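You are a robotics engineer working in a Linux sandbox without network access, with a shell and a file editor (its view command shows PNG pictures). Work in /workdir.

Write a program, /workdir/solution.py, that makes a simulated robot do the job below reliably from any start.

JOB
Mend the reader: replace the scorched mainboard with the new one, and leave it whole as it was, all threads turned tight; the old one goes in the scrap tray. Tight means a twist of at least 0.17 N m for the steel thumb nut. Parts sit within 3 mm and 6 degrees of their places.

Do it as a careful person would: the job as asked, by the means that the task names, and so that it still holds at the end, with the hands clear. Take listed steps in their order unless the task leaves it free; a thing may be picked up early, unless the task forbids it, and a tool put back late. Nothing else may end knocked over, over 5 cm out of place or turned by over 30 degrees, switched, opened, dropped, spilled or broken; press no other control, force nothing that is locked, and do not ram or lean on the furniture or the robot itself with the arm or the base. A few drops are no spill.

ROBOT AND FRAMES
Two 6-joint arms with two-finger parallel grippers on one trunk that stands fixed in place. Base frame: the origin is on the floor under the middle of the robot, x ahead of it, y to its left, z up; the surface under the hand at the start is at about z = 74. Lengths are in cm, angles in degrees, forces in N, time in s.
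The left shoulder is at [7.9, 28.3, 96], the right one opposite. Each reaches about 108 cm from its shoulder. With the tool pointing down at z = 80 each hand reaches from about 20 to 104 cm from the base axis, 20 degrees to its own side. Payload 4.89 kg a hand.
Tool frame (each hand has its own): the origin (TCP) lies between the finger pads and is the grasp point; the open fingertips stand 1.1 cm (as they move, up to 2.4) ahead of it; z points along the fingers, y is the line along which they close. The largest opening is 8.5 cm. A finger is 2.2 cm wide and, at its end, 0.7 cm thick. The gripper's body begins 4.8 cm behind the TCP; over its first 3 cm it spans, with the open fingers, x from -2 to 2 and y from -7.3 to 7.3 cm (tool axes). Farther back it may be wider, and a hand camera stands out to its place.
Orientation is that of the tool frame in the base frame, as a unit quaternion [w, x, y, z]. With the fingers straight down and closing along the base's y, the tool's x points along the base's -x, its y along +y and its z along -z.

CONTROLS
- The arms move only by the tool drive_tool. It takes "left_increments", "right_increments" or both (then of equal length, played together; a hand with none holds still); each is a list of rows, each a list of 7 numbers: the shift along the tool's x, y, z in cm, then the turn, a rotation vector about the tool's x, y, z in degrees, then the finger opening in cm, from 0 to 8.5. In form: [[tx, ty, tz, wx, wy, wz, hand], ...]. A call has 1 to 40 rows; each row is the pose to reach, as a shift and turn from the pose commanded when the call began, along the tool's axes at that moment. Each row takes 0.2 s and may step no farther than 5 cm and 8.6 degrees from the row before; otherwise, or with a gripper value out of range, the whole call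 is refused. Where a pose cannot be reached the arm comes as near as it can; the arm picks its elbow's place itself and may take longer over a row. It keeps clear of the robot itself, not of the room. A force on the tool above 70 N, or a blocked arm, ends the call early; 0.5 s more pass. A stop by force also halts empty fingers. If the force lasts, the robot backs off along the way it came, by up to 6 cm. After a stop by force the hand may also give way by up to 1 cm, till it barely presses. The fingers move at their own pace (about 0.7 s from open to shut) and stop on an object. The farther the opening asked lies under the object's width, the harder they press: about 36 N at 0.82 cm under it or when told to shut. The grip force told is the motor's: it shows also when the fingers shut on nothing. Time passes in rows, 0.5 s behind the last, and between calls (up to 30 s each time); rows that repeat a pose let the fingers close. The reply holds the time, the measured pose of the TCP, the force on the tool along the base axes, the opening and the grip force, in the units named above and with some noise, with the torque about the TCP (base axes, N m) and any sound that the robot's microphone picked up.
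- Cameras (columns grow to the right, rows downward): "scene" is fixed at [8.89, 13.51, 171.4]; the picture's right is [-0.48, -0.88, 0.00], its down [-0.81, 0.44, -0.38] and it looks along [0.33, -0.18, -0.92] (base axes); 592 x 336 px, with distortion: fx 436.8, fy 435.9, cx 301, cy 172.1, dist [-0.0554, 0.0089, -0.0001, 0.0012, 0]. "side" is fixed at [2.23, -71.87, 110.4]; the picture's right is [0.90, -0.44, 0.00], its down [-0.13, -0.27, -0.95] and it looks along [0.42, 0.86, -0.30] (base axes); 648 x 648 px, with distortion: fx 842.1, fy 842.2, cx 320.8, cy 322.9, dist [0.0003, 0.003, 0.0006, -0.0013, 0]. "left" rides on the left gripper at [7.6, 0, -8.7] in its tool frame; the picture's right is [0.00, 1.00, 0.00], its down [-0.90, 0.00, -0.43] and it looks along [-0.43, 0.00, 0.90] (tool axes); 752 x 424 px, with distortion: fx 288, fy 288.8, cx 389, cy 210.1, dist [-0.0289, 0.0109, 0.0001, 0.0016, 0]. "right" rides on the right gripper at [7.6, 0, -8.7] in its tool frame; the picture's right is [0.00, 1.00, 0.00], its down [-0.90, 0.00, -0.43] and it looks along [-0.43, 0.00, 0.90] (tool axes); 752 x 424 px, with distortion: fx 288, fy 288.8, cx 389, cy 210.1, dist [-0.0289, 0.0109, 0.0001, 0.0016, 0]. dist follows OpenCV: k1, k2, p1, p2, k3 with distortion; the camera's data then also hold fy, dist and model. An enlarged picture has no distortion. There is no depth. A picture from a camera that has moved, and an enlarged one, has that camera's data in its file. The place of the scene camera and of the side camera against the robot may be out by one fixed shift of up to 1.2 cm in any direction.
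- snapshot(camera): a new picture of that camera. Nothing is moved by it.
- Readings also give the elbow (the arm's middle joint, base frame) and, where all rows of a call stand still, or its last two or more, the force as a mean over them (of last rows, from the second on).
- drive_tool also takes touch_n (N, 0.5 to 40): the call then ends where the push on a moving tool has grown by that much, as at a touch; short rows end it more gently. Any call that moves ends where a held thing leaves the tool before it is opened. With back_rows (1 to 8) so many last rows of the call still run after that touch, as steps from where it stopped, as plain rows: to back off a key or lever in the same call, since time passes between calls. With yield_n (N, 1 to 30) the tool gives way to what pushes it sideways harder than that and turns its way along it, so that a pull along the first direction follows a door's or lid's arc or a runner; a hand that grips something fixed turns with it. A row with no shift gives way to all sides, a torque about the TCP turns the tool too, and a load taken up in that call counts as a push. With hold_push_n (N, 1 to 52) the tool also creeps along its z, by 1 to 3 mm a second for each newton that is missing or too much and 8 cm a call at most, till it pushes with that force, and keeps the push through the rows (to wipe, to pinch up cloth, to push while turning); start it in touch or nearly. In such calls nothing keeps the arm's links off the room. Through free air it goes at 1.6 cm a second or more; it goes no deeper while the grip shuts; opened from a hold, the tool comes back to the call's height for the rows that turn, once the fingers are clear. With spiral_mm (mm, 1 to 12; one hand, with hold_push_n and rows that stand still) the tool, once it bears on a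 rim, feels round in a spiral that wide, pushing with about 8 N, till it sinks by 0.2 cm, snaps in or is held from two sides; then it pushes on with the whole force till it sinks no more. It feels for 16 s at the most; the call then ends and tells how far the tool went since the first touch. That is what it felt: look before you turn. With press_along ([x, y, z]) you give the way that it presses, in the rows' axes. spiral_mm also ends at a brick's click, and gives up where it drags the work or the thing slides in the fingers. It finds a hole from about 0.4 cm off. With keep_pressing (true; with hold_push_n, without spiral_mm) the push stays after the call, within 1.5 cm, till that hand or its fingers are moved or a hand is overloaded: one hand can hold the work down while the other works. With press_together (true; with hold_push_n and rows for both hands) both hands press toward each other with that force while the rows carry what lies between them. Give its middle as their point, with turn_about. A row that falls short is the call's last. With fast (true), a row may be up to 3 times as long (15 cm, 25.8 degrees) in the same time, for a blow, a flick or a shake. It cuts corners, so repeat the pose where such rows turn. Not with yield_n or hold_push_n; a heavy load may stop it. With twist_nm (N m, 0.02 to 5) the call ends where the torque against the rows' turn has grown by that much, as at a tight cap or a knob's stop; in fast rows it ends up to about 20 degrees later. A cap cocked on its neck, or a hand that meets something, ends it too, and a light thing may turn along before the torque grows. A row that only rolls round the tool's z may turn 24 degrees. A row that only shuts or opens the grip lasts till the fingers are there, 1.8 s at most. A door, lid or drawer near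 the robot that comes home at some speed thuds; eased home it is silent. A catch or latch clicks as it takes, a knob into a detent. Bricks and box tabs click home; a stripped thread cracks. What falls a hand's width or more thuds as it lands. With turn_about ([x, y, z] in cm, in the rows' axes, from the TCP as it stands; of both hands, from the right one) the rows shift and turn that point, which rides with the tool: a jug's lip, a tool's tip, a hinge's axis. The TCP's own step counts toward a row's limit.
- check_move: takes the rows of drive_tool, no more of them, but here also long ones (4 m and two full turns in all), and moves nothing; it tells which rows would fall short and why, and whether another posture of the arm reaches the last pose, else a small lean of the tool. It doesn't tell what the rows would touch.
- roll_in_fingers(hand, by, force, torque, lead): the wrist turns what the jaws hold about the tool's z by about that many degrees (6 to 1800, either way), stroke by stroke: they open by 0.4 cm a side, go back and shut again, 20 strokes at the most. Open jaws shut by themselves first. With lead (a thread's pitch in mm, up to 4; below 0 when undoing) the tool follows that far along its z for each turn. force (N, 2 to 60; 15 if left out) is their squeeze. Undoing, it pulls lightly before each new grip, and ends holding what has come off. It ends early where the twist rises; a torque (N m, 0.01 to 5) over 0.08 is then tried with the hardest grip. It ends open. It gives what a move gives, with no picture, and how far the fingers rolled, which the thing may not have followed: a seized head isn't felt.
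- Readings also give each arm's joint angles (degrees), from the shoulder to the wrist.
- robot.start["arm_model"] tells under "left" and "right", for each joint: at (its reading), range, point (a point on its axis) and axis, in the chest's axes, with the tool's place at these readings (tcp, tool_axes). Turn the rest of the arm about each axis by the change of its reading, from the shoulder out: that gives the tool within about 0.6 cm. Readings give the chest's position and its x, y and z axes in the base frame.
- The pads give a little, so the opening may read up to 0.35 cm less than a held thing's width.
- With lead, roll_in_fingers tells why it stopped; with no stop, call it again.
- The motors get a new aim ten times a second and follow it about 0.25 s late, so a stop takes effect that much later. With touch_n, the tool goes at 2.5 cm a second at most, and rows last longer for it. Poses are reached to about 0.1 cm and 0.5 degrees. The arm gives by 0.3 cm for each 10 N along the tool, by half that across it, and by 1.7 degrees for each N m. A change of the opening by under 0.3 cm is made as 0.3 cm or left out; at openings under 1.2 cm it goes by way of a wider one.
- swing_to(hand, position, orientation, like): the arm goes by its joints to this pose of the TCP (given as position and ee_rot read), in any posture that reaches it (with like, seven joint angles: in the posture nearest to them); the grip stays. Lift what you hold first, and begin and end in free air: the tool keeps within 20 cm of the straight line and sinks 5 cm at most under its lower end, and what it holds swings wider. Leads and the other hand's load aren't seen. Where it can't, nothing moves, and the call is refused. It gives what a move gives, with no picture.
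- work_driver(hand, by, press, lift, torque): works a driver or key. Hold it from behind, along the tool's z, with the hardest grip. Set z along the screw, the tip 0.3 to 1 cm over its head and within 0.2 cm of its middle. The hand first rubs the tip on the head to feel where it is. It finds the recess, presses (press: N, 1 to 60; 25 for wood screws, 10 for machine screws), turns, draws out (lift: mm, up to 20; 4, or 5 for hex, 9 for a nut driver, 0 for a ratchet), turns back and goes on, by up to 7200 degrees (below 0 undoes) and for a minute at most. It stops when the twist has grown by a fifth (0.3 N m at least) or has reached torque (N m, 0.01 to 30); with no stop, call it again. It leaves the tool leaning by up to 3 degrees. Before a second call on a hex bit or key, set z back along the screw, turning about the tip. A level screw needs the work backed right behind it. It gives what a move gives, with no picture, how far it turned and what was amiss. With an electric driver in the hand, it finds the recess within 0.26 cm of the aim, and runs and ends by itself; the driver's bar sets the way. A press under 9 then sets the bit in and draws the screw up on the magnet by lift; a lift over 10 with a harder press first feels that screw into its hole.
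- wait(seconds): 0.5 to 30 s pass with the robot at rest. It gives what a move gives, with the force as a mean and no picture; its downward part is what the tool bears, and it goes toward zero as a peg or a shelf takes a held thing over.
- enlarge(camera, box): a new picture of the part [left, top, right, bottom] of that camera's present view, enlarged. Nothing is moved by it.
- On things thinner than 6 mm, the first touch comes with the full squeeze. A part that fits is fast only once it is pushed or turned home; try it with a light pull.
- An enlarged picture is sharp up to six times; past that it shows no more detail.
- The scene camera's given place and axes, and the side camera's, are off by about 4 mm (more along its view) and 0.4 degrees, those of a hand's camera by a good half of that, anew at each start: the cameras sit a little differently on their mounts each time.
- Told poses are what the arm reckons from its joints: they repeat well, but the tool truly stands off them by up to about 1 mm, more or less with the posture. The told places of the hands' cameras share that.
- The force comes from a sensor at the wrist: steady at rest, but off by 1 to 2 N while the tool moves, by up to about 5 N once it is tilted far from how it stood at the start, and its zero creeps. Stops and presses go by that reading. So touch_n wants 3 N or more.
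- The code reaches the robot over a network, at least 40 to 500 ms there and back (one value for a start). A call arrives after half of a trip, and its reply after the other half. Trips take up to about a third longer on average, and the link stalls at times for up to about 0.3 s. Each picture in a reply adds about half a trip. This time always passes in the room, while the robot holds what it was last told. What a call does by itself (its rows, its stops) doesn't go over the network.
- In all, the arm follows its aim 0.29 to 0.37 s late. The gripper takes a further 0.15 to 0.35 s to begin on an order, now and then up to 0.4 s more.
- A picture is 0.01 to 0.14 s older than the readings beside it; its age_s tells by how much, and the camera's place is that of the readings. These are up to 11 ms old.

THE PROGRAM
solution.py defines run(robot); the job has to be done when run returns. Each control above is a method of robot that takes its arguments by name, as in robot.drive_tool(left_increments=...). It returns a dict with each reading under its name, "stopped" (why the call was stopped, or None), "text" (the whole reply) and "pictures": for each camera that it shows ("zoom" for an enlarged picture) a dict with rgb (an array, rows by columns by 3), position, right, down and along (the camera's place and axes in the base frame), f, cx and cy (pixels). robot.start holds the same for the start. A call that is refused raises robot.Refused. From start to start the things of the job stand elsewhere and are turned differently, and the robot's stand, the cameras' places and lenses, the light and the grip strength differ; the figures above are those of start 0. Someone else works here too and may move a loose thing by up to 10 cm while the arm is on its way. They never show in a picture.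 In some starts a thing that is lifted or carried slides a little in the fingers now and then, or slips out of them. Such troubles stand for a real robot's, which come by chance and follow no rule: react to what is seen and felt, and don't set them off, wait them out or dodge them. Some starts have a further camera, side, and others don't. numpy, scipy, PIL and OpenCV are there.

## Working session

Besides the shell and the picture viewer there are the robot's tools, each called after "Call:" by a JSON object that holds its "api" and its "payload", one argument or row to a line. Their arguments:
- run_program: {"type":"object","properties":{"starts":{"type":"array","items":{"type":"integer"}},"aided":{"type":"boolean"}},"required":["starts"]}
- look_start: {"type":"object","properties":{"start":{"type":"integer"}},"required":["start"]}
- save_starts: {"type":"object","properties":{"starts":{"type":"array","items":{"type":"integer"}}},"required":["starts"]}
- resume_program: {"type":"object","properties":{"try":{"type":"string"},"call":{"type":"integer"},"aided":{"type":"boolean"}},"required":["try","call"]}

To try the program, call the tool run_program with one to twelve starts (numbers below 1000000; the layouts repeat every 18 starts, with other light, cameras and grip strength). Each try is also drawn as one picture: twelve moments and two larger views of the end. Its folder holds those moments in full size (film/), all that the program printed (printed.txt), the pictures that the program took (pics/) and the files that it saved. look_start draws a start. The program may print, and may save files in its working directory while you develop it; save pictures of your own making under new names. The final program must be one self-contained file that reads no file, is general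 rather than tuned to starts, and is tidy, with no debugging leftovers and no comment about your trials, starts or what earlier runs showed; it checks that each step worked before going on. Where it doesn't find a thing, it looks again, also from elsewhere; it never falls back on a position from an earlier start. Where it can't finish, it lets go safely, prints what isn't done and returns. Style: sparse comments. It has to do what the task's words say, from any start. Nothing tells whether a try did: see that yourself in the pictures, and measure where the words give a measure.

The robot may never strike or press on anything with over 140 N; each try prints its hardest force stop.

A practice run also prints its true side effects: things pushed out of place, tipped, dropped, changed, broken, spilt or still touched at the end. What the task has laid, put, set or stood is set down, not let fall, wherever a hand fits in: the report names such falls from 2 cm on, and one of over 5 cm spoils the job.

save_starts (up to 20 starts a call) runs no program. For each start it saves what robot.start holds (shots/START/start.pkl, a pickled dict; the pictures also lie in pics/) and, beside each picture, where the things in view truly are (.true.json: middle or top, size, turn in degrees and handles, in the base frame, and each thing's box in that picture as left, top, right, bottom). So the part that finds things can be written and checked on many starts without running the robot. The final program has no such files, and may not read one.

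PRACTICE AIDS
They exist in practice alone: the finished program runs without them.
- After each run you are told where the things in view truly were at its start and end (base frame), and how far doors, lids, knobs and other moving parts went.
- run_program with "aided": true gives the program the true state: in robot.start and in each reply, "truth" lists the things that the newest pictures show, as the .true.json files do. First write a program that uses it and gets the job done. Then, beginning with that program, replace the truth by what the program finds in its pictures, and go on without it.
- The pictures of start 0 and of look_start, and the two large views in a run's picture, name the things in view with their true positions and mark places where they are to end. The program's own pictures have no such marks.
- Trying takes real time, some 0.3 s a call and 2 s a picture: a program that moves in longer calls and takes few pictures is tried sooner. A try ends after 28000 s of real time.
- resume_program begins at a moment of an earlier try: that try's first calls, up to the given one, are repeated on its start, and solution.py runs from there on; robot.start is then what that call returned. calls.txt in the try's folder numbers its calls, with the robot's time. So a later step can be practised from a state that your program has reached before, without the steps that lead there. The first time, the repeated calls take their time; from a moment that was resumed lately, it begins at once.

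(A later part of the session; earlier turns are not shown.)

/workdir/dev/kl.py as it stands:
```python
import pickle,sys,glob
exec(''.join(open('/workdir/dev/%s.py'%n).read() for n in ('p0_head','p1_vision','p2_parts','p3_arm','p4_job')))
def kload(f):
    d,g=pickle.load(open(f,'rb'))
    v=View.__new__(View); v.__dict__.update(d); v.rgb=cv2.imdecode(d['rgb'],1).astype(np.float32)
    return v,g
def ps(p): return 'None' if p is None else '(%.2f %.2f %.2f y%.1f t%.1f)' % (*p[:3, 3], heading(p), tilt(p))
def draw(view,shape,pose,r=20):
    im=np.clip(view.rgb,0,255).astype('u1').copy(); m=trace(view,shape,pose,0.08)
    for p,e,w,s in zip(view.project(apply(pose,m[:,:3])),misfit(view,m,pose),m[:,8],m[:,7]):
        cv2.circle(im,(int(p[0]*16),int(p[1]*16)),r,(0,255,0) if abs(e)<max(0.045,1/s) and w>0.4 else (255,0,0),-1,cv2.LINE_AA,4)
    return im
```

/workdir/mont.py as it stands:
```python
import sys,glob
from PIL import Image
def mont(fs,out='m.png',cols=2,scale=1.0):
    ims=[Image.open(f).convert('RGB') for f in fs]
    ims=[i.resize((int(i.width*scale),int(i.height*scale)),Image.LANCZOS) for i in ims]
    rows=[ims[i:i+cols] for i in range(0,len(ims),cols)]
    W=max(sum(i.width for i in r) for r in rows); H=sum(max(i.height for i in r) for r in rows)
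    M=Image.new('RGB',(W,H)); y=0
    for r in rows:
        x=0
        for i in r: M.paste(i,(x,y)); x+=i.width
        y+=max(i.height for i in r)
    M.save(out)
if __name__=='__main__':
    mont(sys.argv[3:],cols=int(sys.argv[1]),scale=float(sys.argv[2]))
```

```bash
cd /workdir/dev; cat t12.py; echo ------; cat t13.py; echo -----; cat t17.py; ls ../runs/024_start1007/k*nutA* ../runs/024_start1003/k*nutA*; ls ../runs/*/k*nutA.pkl | wc -l
```

```text
exec(open('kl.py').read())
import time
def nut_faces(pose, eye, points):
    """A sketch of the nut along the rays to the points; steel that mirrors the table hardly shows."""
    start = apply(inverse(pose), eye)
    ray = apply(inverse(pose), points) - start
    ray /= np.linalg.norm(ray, axis=-1, keepdims=True)
    sketch, nearest = np.zeros(points.shape[:-1]), np.inf
    flat = (ray[..., :2] ** 2).sum(-1) + 1e-9
    closest = -(ray[..., :2] @ start[:2]) / flat
    for radius, low, high in NUT_BODY:
        half = np.sqrt(np.maximum(closest ** 2 - (start[:2] @ start[:2] - radius ** 2) / flat, 0))
        ends = np.sort([(z - start[2]) / (ray[..., 2] + 1e-9) for z in (low, high)], 0)
        depth = np.maximum(closest - half, ends[0])
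        hit = (depth < np.minimum(closest + half, ends[1])) & (depth < nearest)
        x, y, _ = np.moveaxis(start + depth[..., None] * ray, -1, 0)
        side = depth > ends[0]
        normal = np.where(side[..., None], np.stack([x, y, 0 * x], -1) / radius, UP)
        rise = (ray - 2 * (ray * normal).sum(-1, keepdims=True) * normal) @ pose[2, :3]
        tone = np.where(side, 2 + (radius > 1) * KN * np.sin(20 * np.arctan2(y, x)), 0.8 * radius)
        sketch = np.where(hit, np.where(np.hypot(x, y) < 0.36, -1, tone * np.interp(rise, [-0.3, 0.1], [DIM, 1])), sketch)
        nearest = np.where(hit, depth, nearest)
    return sketch

def edge_field(image, faint):
    """The direction of edges as a doubled angle, near unit length where they are not faint."""
    gx, gy = np.gradient(cv2.GaussianBlur(np.float32(image), (0, 0), SIG), axis=(0, 1))
    field = np.atleast_3d((gx + 1j * gy) ** 2).mean(-1)
    field /= abs(field) + faint ** 2
    return np.float32([field.real, field.imag])

def fallen(view, foot, step=0.06):
    centre = foot + UP
    grid = plane_grid(centre[:2], 4.2, step, centre[2])
    window = plane_grid(centre[:2], 30 * step, step, centre[2])
    pixels = view.project(grid).astype(np.float32)
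    img = cv2.remap(cv2.GaussianBlur(view.rgb,(0,0),1.2), pixels[..., 0], pixels[..., 1], cv2.INTER_LINEAR)
    seen = edge_field(img, FAINT) * view.sees(grid)
    found = {}
    for fall, height in NUT_RESTS.items():
        for yaw in range(0, 360 if fall % 180 else 1, 10):
            pose = frame(foot + UP * height, rot=turn(UP * yaw) @ turn([0, fall, 0])) @ inverse(NUT_MIDDLE)
            model = edge_field(nut_faces(pose, view.eye, window), 0.07)
            total = np.hypot(*model).sum()
            score = sum(cv2.filter2D(a, -1, b, borderType=cv2.BORDER_CONSTANT) for a, b in zip(seen, model))
            at = np.unravel_index(score.argmax(), score.shape)
            found[fall, yaw] = (score[at]-0.35*total)*step, score[at]/total, shifted(pose, grid[at] - centre)
    return found
KN=float(sys.argv[3]);DIM=float(sys.argv[4]);SIG=float(sys.argv[1]); FAINT=float(sys.argv[2])
fs=sorted(glob.glob('/workdir/runs/019_start4/k*_s[012]*.pkl'))+sorted(glob.glob('/workdir/runs/020_start63/k*nutA*'))[:20]+sorted(glob.glob('/workdir/runs/020_start65/k*_nut.pkl'))[:1]+sorted(glob.glob('/workdir/runs/020_start66/k*_nut.pkl'))[2:5]
for f in fs:
    v,g=kload(f); v.screens=v.screens[:1]; t=time.time(); foot=g[:3,3].copy()
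    if 'nutA' in f and foot[2]>74.5: foot=v.along_ray(foot+UP,75)-UP
    foot[2]=74 if foot[2]<74.5 else foot[2]
    r=fallen(v,foot); s=''
    for fall in NUT_RESTS:
        k=max((k for k in r if k[0]==fall),key=lambda k:r[k][0]); s+=' | %d y%3d %5.1f %.2f'%(*k,r[k][0],r[k][1])
    print(f[14:],'%.1f'%foot[2],s,'%.1fs'%(time.time()-t))
------
src=open('t12.py').read().split("SIG=float")[0]; exec(src)
SIG=1.0;FAINT=2.0
ims=[]
for f,fall in (('019_start4/k0056_s00',0),('019_start4/k0068_s10',90),('019_start4/k0070_s190',90),('019_start4/k0080_s20',180),('020_start63/k0279_nutA',44)):
    v,g=kload('/workdir/runs/'+f+'.pkl'); foot=g[:3,3].copy(); foot[2]=74
    r=fallen(v,foot); k=max((k for k in r if k[0]==fall),key=lambda k:r[k][0]); pose=r[k][2]
    if fall==90: print(k,apply(pose,UP*0.75))
    c=apply(pose,UP); grid=plane_grid(c[:2],2.0,0.015,75); px=v.project(grid).astype('f')
    im=cv2.remap(v.rgb,px[...,0],px[...,1],1); im=np.clip((im-40)*2,0,255); F=nut_faces(pose,v.eye,grid); e=np.hypot(*np.gradient(F))>0; o=im.copy(); o[e]=(255,0,0)
    ims.append(np.vstack([im,o]))
cv2.imwrite('/workdir/m.png',np.hstack(ims)[...,::-1])
-----
import glob,sys
exec(open('kl.py').read())
def mk(a,off): return lambda rgb: a*rgb.mean(-1)-abs(rgb[...,0]-rgb[...,2]-off)
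def mk2(a,off): return lambda rgb: a*rgb.mean(-1)-np.maximum(abs(rgb[...,0]-rgb[...,2]-off),12)
tints={'old':STEEL,'a.3':mk(.3,5),'a.5':mk(.5,5),'a.8':mk(.8,5),'b.5':mk2(.5,5)}
for kind in ('nut','heldnut'):
  fs=sorted(glob.glob('/workdir/runs/02[0-4]*/k*_%s.pkl'%kind))[::2 if kind=='nut' else 1]
  res={k:[] for k in tints}; names=[]
  for f in fs:
    v,g=kload(f); out={}
    for k,t in tints.items():
        NUT.edges[0].tint=t
        fr=LEVEL[:5]+(1e-3,) if kind=='nut' else NUT_GRIP.play
        p,s=refine([v],NUT,g,fr,0.3); out[k]=(s,*(v.tool[:3,:3].T@p[:3,3]))
    if max(o[0] for o in out.values())>0.5:
        names.append(f)
        for k in out: res[k].append(out[k])
  print(kind,len(fs),len(names))
  o=np.array(res['old'])
  for k,r in res.items():
    r=np.array(r); d=(r-o)[:,1:][(o[:,0]>0.7)]
    print(k,'share pct',np.percentile(r[:,0],[0,2,10,50]).round(2),'diff mean',d.mean(0).round(3),'sd',d.std(0).round(3), [names[i][14:] for i in np.argsort(r[:,0])[:3]])
../runs/024_start1003/k0055_nutA.pkl
../runs/024_start1003/k0096_nutA.pkl
../runs/024_start1003/k0113_nutA.pkl
../runs/024_start1003/k0130_nutA.pkl
../runs/024_start1003/k0373_nutA.pkl
../runs/024_start1003/k0459_nutA.pkl
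../runs/024_start1003/k0465_nutA.pkl
../runs/024_start1003/k0467_nutA.pkl
../runs/024_start1003/k0469_nutA.pkl
../runs/024_start1003/k0473_nutA.pkl
../runs/024_start1003/k0475_nutA.pkl
../runs/024_start1003/k0485_nutA.pkl
../runs/024_start1003/k0487_nutA.pkl
../runs/024_start1003/k0491_nutA.pkl
../runs/024_start1003/k0496_nutA.pkl
../runs/024_start1003/k0499_nutA.pkl
../runs/024_start1003/k0501_nutA.pkl
../runs/024_start1003/k0503_nutA.pkl
../runs/024_start1003/k0507_nutA.pkl
../runs/024_start1003/k0509_nutA.pkl
../runs/024_start1003/k0519_nutA.pkl
../runs/024_start1003/k0521_nutA.pkl
../runs/024_start1003/k0525_nutA.pkl
../runs/024_start1003/k0530_nutA.pkl
../runs/024_start1003/k0533_nutA.pkl
../runs/024_start1003/k0535_nutA.pkl
../runs/024_start1003/k0537_nutA.pkl
../runs/024_start1003/k0541_nutA.pkl
../runs/024_start1003/k0547_nutA.pkl
../runs/024_start1003/k0553_nutA.pkl
../runs/024_start1003/k0556_nutA.pkl
../runs/024_start1003/k0560_nutA.pkl
../runs/024_start1003/k0565_nutA.pkl
../runs/024_start1003/k0567_nutA.pkl
../runs/024_start1003/k0570_nutA.pkl
../runs/024_start1003/k0572_nutA.pkl
../runs/024_start1003/k0574_nutA.pkl
../runs/024_start1003/k0582_nutA.pkl
../runs/024_start1003/k0584_nutA.pkl
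../runs/024_start1003/k0586_nutA.pkl
../runs/024_start1003/k0590_nutA.pkl
../runs/024_start1003/k0594_nutA.pkl
../runs/024_start1003/k0597_nutA.pkl
../runs/024_start1003/k0601_nutA.pkl
../runs/024_start1003/k0606_nutA.pkl
../runs/024_start1003/k0608_nutA.pkl
../runs/024_start1003/k0610_nutA.pkl
../runs/024_start1003/k0613_nutA.pkl
../runs/024_start1003/k0615_nutA.pkl
../runs/024_start1003/k0617_nutA.pkl
../runs/024_start1003/k0621_nutA.pkl
../runs/024_start1003/k0623_nutA.pkl
../runs/024_start1003/k0625_nutA.pkl
../runs/024_start1003/k0631_nutA.pkl
../runs/024_start1003/k0633_nutA.pkl
../runs/024_start1003/k0635_nutA.pkl
../runs/024_start1003/k0639_nutA.pkl
../runs/024_start1003/k0641_nutA.pkl
../runs/024_start1003/k0645_nutA.pkl
../runs/024_start1003/k0648_nutA.pkl
../runs/024_start1003/k0652_nutA.pkl
../runs/024_start1003/k0655_nutA.pkl
../runs/024_start1003/k0657_nutA.pkl
../runs/024_start1003/k0661_nutA.pkl
../runs/024_start1003/k0665_nutA.pkl
../runs/024_start1003/k0669_nutA.pkl
../runs/024_start1003/k0672_nutA.pkl
../runs/024_start1003/k0674_nutA.pkl
../runs/024_start1003/k0680_nutA.pkl
../runs/024_start1003/k0684_nutA.pkl
../runs/024_start1003/k0690_nutA.pkl
../runs/024_start1003/k0696_nutA.pkl
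../runs/024_start1003/k0698_nutA.pkl
../runs/024_start1003/k0702_nutA.pkl
../runs/024_start1003/k0708_nutA.pkl
../runs/024_start1003/k0710_nutA.pkl
../runs/024_start1003/k0714_nutA.pkl
../runs/024_start1003/k0719_nutA.pkl
../runs/024_start1003/k0722_nutA.pkl
../runs/024_start1003/k0726_nutA.pkl
../runs/024_start1003/k0729_nutA.pkl
../runs/024_start1003/k0731_nutA.pkl
../runs/024_start1003/k0735_nutA.pkl
../runs/024_start1003/k0739_nutA.pkl
../runs/024_start1003/k0742_nutA.pkl
../runs/024_start1003/k0745_nutA.pkl
../runs/024_start1003/k0749_nutA.pkl
../runs/024_start1003/k0753_nutA.pkl
../runs/024_start1003/k0759_nutA.pkl
../runs/024_start1003/k0763_nutA.pkl
../runs/024_start1003/k0769_nutA.pkl
../runs/024_start1003/k0775_nutA.pkl
../runs/024_start1003/k0779_nutA.pkl
../runs/024_start1003/k0781_nutA.pkl
../runs/024_start1003/k0789_nutA.pkl
../runs/024_start1003/k0794_nutA.pkl
../runs/024_start1003/k0797_nutA.pkl
../runs/024_start1003/k0801_nutA.pkl
../runs/024_start1003/k0806_nutA.pkl
../runs/024_start1003/k0810_nutA.pkl
../runs/024_start1003/k0813_nutA.pkl
../runs/024_start1003/k0817_nutA.pkl
../runs/024_start1003/k0821_nutA.pkl
../runs/024_start1003/k0823_nutA.pkl
../runs/024_start1003/k0829_nutA.pkl
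../runs/024_start1003/k0833_nutA.pkl
../runs/024_start1003/k0839_nutA.pkl
../runs/024_start1003/k0845_nutA.pkl
../runs/024_start1003/k0847_nutA.pkl
../runs/024_start1003/k0851_nutA.pkl
../runs/024_start1003/k0857_nutA.pkl
../runs/024_start1003/k0861_nutA.pkl
../runs/024_start1003/k0866_nutA.pkl
../runs/024_start1003/k0869_nutA.pkl
../runs/024_start1003/k0873_nutA.pkl
../runs/024_start1003/k0876_nutA.pkl
../runs/024_start1003/k0878_nutA.pkl
../runs/024_start1003/k0880_nutA.pkl
../runs/024_start1003/k0884_nutA.pkl
../runs/024_start1003/k0886_nutA.pkl
../runs/024_start1003/k0890_nutA.pkl
../runs/024_start1003/k0895_nutA.pkl
../runs/024_start1003/k0899_nutA.pkl
../runs/024_start1003/k0903_nutA.pkl
../runs/024_start1003/k0909_nutA.pkl
../runs/024_start1003/k0913_nutA.pkl
../runs/024_start1003/k0919_nutA.pkl
../runs/024_start1003/k0925_nutA.pkl
../runs/024_start1003/k0927_nutA.pkl
../runs/024_start1003/k0931_nutA.pkl
../runs/024_start1003/k0939_nutA.pkl
../runs/024_start1003/k0944_nutA.pkl
../runs/024_start1003/k0947_nutA.pkl
../runs/024_start1007/k0055_nutA.pkl
../runs/024_start1007/k0073_nutA.pkl
../runs/024_start1007/k0113_nutA.pkl
../runs/024_start1007/k0377_nutA.pkl
../runs/024_start1007/k0461_nutA.pkl
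../runs/024_start1007/k0474_nutA.pkl
../runs/024_start1007/k0487_nutA.pkl
../runs/024_start1007/k0500_nutA.pkl
../runs/024_start1007/k0513_nutA.pkl
../runs/024_start1007/k0525_nutA.pkl
../runs/024_start1007/k0538_nutA.pkl
../runs/024_start1007/k0551_nutA.pkl
../runs/024_start1007/k0564_nutA.pkl
363
```

```bash
cd /workdir/runs; for s in 1000 1003 1007 1010 1011; do echo "== $s"; cat 024_start$s/printed.txt | cut -c1-200 | tail -22; done
```

```text
== 1000
step 0 find the parts call 0 clock 0.0
step 1 take off the first thumb nut call 7 clock 16.7
DROP first thumb nut call 43
Trying again: the first thumb nut slipped from the fingers.
Trying again: the left arm has no free way.
Trying again: the left arm has no free way.
Trying again: the left arm has no free way.
Trying again: the left arm has no free way.
Trying again: the left arm has no free way.
Trying again: the left arm has no free way.
Trying again: the left arm has no free way.
Trying again: the left arm has no free way.
Stopped, as the left arm has no free way. Not done: take off the first thumb nut; take off the second thumb nut; take off the cover; take off the clamp bar; put the scorched board in the scrap tray; f
calls 105 clock 279.0 cpu 24
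== 1003
step 7 fit the clamp bar call 277 clock 715.3
DROP clamp bar call 287
Trying again: the clamp bar slipped from the fingers.
step 8 fit the cover call 318 clock 807.6
DROP cover call 327
Trying again: the cover slipped from the fingers.
step 9 screw the first thumb nut tight call 351 clock 879.8
DROP first thumb nut call 365
Trying again: the first thumb nut slipped from the fingers.
step 10 screw the second thumb nut tight call 440 clock 1098.4
DROP second thumb nut call 453
Trying again: the second thumb nut slipped from the fingers.
Trying again: the second thumb nut was not found.
Trying again: the second thumb nut was not found.
Trying again: the second thumb nut was not found.
Trying again: the second thumb nut was not found.
Trying again: the second thumb nut was not found.
Trying again: the second thumb nut was not found.
Trying again: the second thumb nut was not found.
Trying again: the second thumb nut was not found.
Stopped, as the second thumb nut was not found. Not done: screw the second thumb nut tight.
calls 952 clock 2645.4 cpu 196
== 1007
step 7 fit the clamp bar call 281 clock 668.5
DROP clamp bar call 291
Trying again: the clamp bar slipped from the fingers.
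step 8 fit the cover call 320 clock 746.1
DROP cover call 329
Trying again: the cover slipped from the fingers.
step 9 screw the first thumb nut tight call 355 clock 813.8
DROP first thumb nut call 369
Trying again: the first thumb nut slipped from the fingers.
step 10 screw the second thumb nut tight call 445 clock 1007.2
DROP second thumb nut call 453
Trying again: the second thumb nut slipped from the fingers.
Trying again: the fingers did not get hold of the second thumb nut.
Trying again: the fingers did not get hold of the second thumb nut.
Trying again: the fingers did not get hold of the second thumb nut.
Trying again: the fingers did not get hold of the second thumb nut.
Trying again: the fingers did not get hold of the second thumb nut.
Trying again: the fingers did not get hold of the second thumb nut.
Trying again: the fingers did not get hold of the second thumb nut.
Trying again: the fingers did not get hold of the second thumb nut.
Stopped, as the fingers did not get hold of the second thumb nut. Not done: screw the second thumb nut tight.
calls 576 clock 1288.9 cpu 77
== 1010
step 2 take off the second thumb nut call 53 clock 154.2
DROP second thumb nut call 80
Trying again: the second thumb nut slipped from the fingers.
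Trying again: the fingers did not get hold of the second thumb nut.
step 3 take off the cover call 132 clock 368.6
DROP cover call 140
Trying again: the cover slipped from the fingers.
step 4 take off the clamp bar call 163 clock 429.3
Trying again: the place for the clamp bar is not free.
Trying again: there is no free place for the clamp bar.
Trying again: there is no free place for the clamp bar.
Trying again: there is no free place for the clamp bar.
Trying again: there is no free place for the clamp bar.
Trying again: there is no free place for the clamp bar.
Trying again: there is no free place for the clamp bar.
Trying again: there is no free place for the clamp bar.
Trying again: there is no free place for the clamp bar.
Stopped, as there is no free place for the clamp bar. Not done: take off the clamp bar; put the scorched board in the scrap tray; fit the new board; fit the clamp bar; fit the cover; screw the first t
While clearing the left hand: there is no free place for the clamp bar.
While clearing the left hand: there is no free place for the clamp bar.
While clearing the left hand: there is no free place for the clamp bar.
calls 203 clock 489.2 cpu 30
== 1011
step 3 take off the cover call 110 clock 281.6
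DROP cover call 123
Trying again: the cover slipped from the fingers.
step 4 take off the clamp bar call 130 clock 316.8
DROP clamp bar call 142
Trying again: the clamp bar slipped from the fingers.
step 5 put the scorched board in the scrap tray call 149 clock 347.4
DROP scorched board call 174
Trying again: the scorched board slipped from the fingers.
step 6 fit the new board call 201 clock 443.3
DROP new board call 211
Trying again: the new board slipped from the fingers.
Trying again: the fingers did not get hold of the new board.
Trying again: the new board is out of reach.
Trying again: the new board is out of reach.
Trying again: the new board is out of reach.
Trying again: the new board is out of reach.
Trying again: the new board is out of reach.
Trying again: the new board is out of reach.
Trying again: the new board is out of reach.
Stopped, as the new board is out of reach. Not done: fit the new board; fit the clamp bar; fit the cover; screw the first thumb nut tight; screw the second thumb nut tight.
calls 274 clock 595.6 cpu 56
```

```bash
cd /workdir/runs; grep -v "refine\|choose" 024_start1003/log.txt | awk '/DROP second/{c++} c>=1' | awk '/\[ 45[0-9]/,/\[ 492/' | cut -c1-200 | head -70; cd /workdir; python mont.py 3 0.5 runs/024_start1003/v0459* runs/024_start1003/v0465* runs/024_start1003/v0473* runs/024_start1003/v0475* runs/024_start1007/v0461* runs/024_start1007/v0474*
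```

```text
[ 450 1119.8]     l 18 {'touch_n': 7} [30.18  1.86 83.69] w72 t0.5 gap 2.39 33.6 F [-0.9, -0.4, -0.9] T [0.08, -0.14, -0.02]  
[ 450 1119.8] find left cover 
[ 451 1123.1]     l 11  [40.31 15.25 83.73] w74 t0.1 gap 2.39 33.6 F [-0.4, -1.0, -0.3] T [0.14, -0.08, 0.01]  
[ 451 1123.1] measure left cover  
[ 452 1123.1]    -> cover (40.32 15.05 76.00 y83.7 t0.0) from (40.31 15.16 76.00 y83.7 t0.0) 
[ 452 1123.1] gauge left
[ 453 1123.1]    -> hold change [ 0.01  0.06 -0.06] [ 0. -0.  0.]
[ 453 1123.1] insert left 
[ 453 1123.1]    -> tool [40.98 21.06 81.59]
[ 453 1123.1] DROP second thumb nut 0 of 5
[ 454 1126.8]     l 8  [40.95 21.06 83.22] w66 t0.8 gap 2.79 0.0 F [-0.8, -0.9, -0.3] T [0.14, -0.12, -0.02]  
[ 454 1126.8] TROUBLE in insert the second thumb nut slipped from the fingers
[ 454 1126.8] withdraw
[ 455 1128.5]     l 1  [40.95 21.06 83.22] w66 t0.8 gap 3.48 0.1 F [-0.6, -1.1, -0.3] T [0.17, -0.11, -0.01]  
[ 456 1130.4]     l 4  [40.98 21.07 88.2 ] w66 t0.8 gap 3.48 0.0 F [-0.1, 0.2, -0.6] T [-0.02, -0.02, -0.02]  
[ 457 1131.6]     r 1  [ 41.89 -27.04 101.91] w-3 t0.5 gap 6.8 0.0 F [0.0, -1.0, -1.5] T [0.13, 0.01, 0.0]  
[ 457 1131.6]    -> left  [40.98 21.12 82.42] w65 t0 width 2.38 cost 0.0 crowd 0.0 sink 0.00 stretch 30.4 room 16.4
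[ 457 1131.6] find left second thumb nut 
[ 458 1133.6]     l 4  [43.5  24.65 88.99] w60 t0.1 gap 3.48 0.1 F [-0.5, -0.3, -0.2] T [0.04, -0.08, 0.0]  
[ 458 1133.6] measure left second thumb nut  
[ 459 1133.6]    -> second thumb nut None from (40.98 21.12 79.50 y23.8 t0.0) anyhow
[ 460 1133.6]       search 14 74.0 (32.50 20.92 74.00 y0.0 t0.0) 0.03 (32.62 22.12 74.00 y0.0 t0.0) 0.02 (31.42 22.12 74.00 y0.0 t0.0) 0.01
[ 460 1133.6]       search 14 76.0 (32.98 21.04 76.00 y0.0 t0.0) 0.03 (33.10 22.24 76.00 y0.0 t0.0) 0.01 (31.90 22.00 76.00 y0.0 t0.0) 0.01
[ 460 1133.6]       search 14 78.0 (34.90 20.20 78.00 y0.0 t0.0) 0.07 (40.78 21.88 78.00 y0.0 t0.0) 0.06 (35.14 21.40 78.00 y0.0 t0.0) 0.05
[ 461 1138.1]     l 7  [ 43.56  24.62 100.94] w60 t0.1 gap 3.48 0.1 F [0.1, 0.1, -0.5] T [-0.01, 0.01, -0.02]  
[ 462 1138.1]       search 26 74.0 (61.24 24.82 74.00 y0.0 t0.0) 0.39 (15.16 47.14 74.00 y0.0 t0.0) 0.16 (15.16 45.88 74.00 y0.0 t0.0) 0.15
[ 462 1138.1]       search 26 76.0 (65.20 -4.88 76.00 y0.0 t0.0) 0.44 (64.84 -3.26 76.00 y0.0 t0.0) 0.40 (64.66 -2.00 76.00 y0.0 t0.0) 0.39
[ 462 1138.1]       search 26 78.0 (63.40 -3.44 78.00 y0.0 t0.0) 0.44 (63.22 -2.18 78.00 y0.0 t0.0) 0.39 (63.04 -0.92 78.00 y0.0 t0.0) 0.38
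[ 463 1138.1]       search 30 74.0 (56.52 -6.36 74.00 y0.0 t0.0) 0.50 (41.40 34.14 74.00 y0.0 t0.0) 0.47 (54.18 -5.28 74.00 y0.0 t0.0) 0.46
[ 463 1138.1]       search 30 76.0 (55.62 -5.82 76.00 y0.0 t0.0) 0.50 (40.86 33.78 76.00 y0.0 t0.0) 0.46 (53.46 -4.74 76.00 y0.0 t0.0) 0.46
[ 463 1138.1]       search 30 78.0 (39.60 8.22 78.00 y0.0 t0.0) 0.60 (54.90 -5.28 78.00 y0.0 t0.0) 0.49 (40.50 33.42 78.00 y0.0 t0.0) 0.46
[ 464 1143.9]     l 9  [42.11 11.73 88.21] w77 t0.1 gap 3.48 0.0 F [0.1, 0.1, -0.2] T [0.01, 0.01, 0.0]  
[ 464 1143.9] measure left second thumb nut  
[ 465 1143.9]    -> second thumb nut None from (39.60 8.22 78.00 y24.0 t0.0) anyhow
[ 466 1148.2]     l 12  [44.22 38.09 88.14] w40 t0.3 gap 3.48 0.1 F [0.0, -0.9, -0.3] T [0.14, -0.01, -0.01]  
[ 466 1148.2] measure left second thumb nut  
[ 467 1148.2]    -> second thumb nut None from (41.40 34.14 74.00 y24.0 t0.0) anyhow
[ 468 1153.7]     l 18  [58.21 -2.09 88.19] w83 t0.1 gap 3.48 0.1 F [-0.7, 0.6, -0.1] T [-0.08, -0.12, -0.01]  
[ 468 1153.7] measure left second thumb nut  
[ 469 1153.7]    -> second thumb nut None from (55.62 -5.82 76.00 y24.0 t0.0) anyhow
[ 470 1159.0]     l 17  [ 33.61  24.78 100.86] w61 t0.4 gap 3.48 0.0 F [0.0, -1.1, -0.7] T [0.17, -0.02, -0.01]  
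[ 471 1159.0]       search 26 74.0 (60.88 24.64 74.00 y0.0 t0.0) 0.44 (53.50 -4.34 74.00 y0.0 t0.0) 0.27 (55.12 -4.70 74.00 y0.0 t0.0) 0.26
[ 471 1159.0]       search 26 76.0 (63.76 -1.82 76.00 y0.0 t0.0) 0.44 (54.58 -4.34 76.00 y0.0 t0.0) 0.29 (52.24 -2.90 76.00 y0.0 t0.0) 0.28
[ 471 1159.0]       search 26 78.0 (39.64 8.98 78.00 y0.0 t0.0) 0.92 (61.60 -0.38 78.00 y0.0 t0.0) 0.46 (41.08 15.28 78.00 y0.0 t0.0) 0.41
[ 472 1163.5]     l 10  [42.19 12.51 88.16] w77 t0.1 gap 3.48 0.2 F [-0.1, 0.0, 0.2] T [-0.01, 0.0, 0.01]  
[ 472 1163.5] measure left second thumb nut  
[ 473 1163.5]    -> second thumb nut None from (39.64 8.98 78.00 y24.0 t0.0) anyhow
[ 474 1166.4]     l 5  [43.67 18.85 88.09] w68 t0.0 gap 3.48 0.0 F [-0.1, -0.5, -0.3] T [0.08, -0.04, -0.01]  
[ 474 1166.4] measure left second thumb nut  
[ 475 1166.4]    -> second thumb nut None from (41.08 15.28 78.00 y24.0 t0.0) anyhow
[ 476 1171.0]     l 13  [ 43.48  36.66 100.92] w41 t0.0 gap 3.48 0.0 F [-0.8, -0.5, -0.4] T [0.08, -0.14, -0.01]  
[ 477 1171.0]       search 26 74.0 (61.06 25.18 74.00 y0.0 t0.0) 0.40 (23.44 35.44 74.00 y0.0 t0.0) 0.14 (61.96 20.14 74.00 y0.0 t0.0) 0.12
[ 477 1171.0]       search 26 76.0 (60.16 25.54 76.00 y0.0 t0.0) 0.27 (24.16 35.26 76.00 y0.0 t0.0) 0.14 (14.98 46.96 76.00 y0.0 t0.0) 0.11
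[ 477 1171.0]       search 26 78.0 (58.90 25.72 78.00 y0.0 t0.0) 0.28 (14.98 46.78 78.00 y0.0 t0.0) 0.21 (62.68 26.44 78.00 y0.0 t0.0) 0.19
[ 478 1176.0]     l 11  [ 43.58  12.7  101.1 ] w75 t0.3 gap 3.48 0.1 F [-0.2, 0.2, -0.3] T [-0.04, -0.03, 0.0]  
[ 479 1176.0]       search 26 74.0 (54.04 -4.88 74.00 y0.0 t0.0) 0.32 (15.16 46.06 74.00 y0.0 t0.0) 0.22 (15.16 41.74 74.00 y0.0 t0.0) 0.22
[ 479 1176.0]       search 26 76.0 (65.02 -4.88 76.00 y0.0 t0.0) 0.40 (64.66 -2.90 76.00 y0.0 t0.0) 0.39 (64.48 -1.64 76.00 y0.0 t0.0) 0.35
[ 479 1176.0]       search 26 78.0 (39.64 8.98 78.00 y0.0 t0.0) 0.86 (63.40 -4.52 78.00 y0.0 t0.0) 0.40 (63.22 -3.26 78.00 y0.0 t0.0) 0.39
[ 480 1180.1]     l 8  [ 53.45  24.64 100.96] w58 t0.4 gap 3.48 0.0 F [-1.0, -0.5, -0.2] T [0.07, -0.16, -0.02]  
[ 481 1180.1]       search 26 74.0 (61.24 24.64 74.00 y0.0 t0.0) 0.26 (23.80 30.40 74.00 y0.0 t0.0) 0.14 (49.18 14.92 74.00 y0.0 t0.0) 0.07
[ 481 1180.1]       search 26 76.0 (61.42 24.64 76.00 y0.0 t0.0) 0.28 (61.96 18.70 76.00 y0.0 t0.0) 0.15 (25.24 29.86 76.00 y0.0 t0.0) 0.14
[ 481 1180.1]       search 26 78.0 (67.00 1.96 78.00 y0.0 t0.0) 0.28 (60.34 24.10 78.00 y0.0 t0.0) 0.24 (61.24 19.24 78.00 y0.0 t0.0) 0.24
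[ 482 1185.3]     l 13  [ 39.95  40.   102.02] w-20 t0.5 gap 3.48 0.0 F [0.3, -0.5, -0.1] T [0.09, 0.02, -0.02]  
[ 483 1185.3]       search 44 74.0 (46.84 44.08 74.00 y0.0 t0.0) 0.59 (56.38 -6.32 74.00 y0.0 t0.0) 0.47 (53.14 -14.06 74.00 y0.0 t0.0) 0.47
[ 483 1185.3]       search 44 76.0 (46.30 43.54 76.00 y0.0 t0.0) 0.58 (55.66 -5.78 76.00 y0.0 t0.0) 0.48 (52.42 -13.34 76.00 y0.0 t0.0) 0.48
[ 483 1185.3]       search 44 78.0 (39.64 8.26 78.00 y0.0 t0.0) 0.63 (45.76 43.00 78.00 y0.0 t0.0) 0.57 (51.70 -12.62 78.00 y0.0 t0.0) 0.48
[ 484 1191.1]     l 10  [50.86 41.25 88.22] w-52 t0.6 gap 3.48 0.1 F [-0.7, -0.2, 0.4] T [0.02, -0.12, 0.0]  
[ 484 1191.1] measure left second thumb nut  
[ 485 1191.1]    -> second thumb nut None from (46.84 44.08 74.00 y24.0 t0.0) anyhow
[ 486 1197.1]     l 20  [58.35 -2.05 88.33] w83 t0.3 gap 3.48 0.1 F [-0.3, -0.2, -0.5] T [0.04, -0.04, -0.03]  
```

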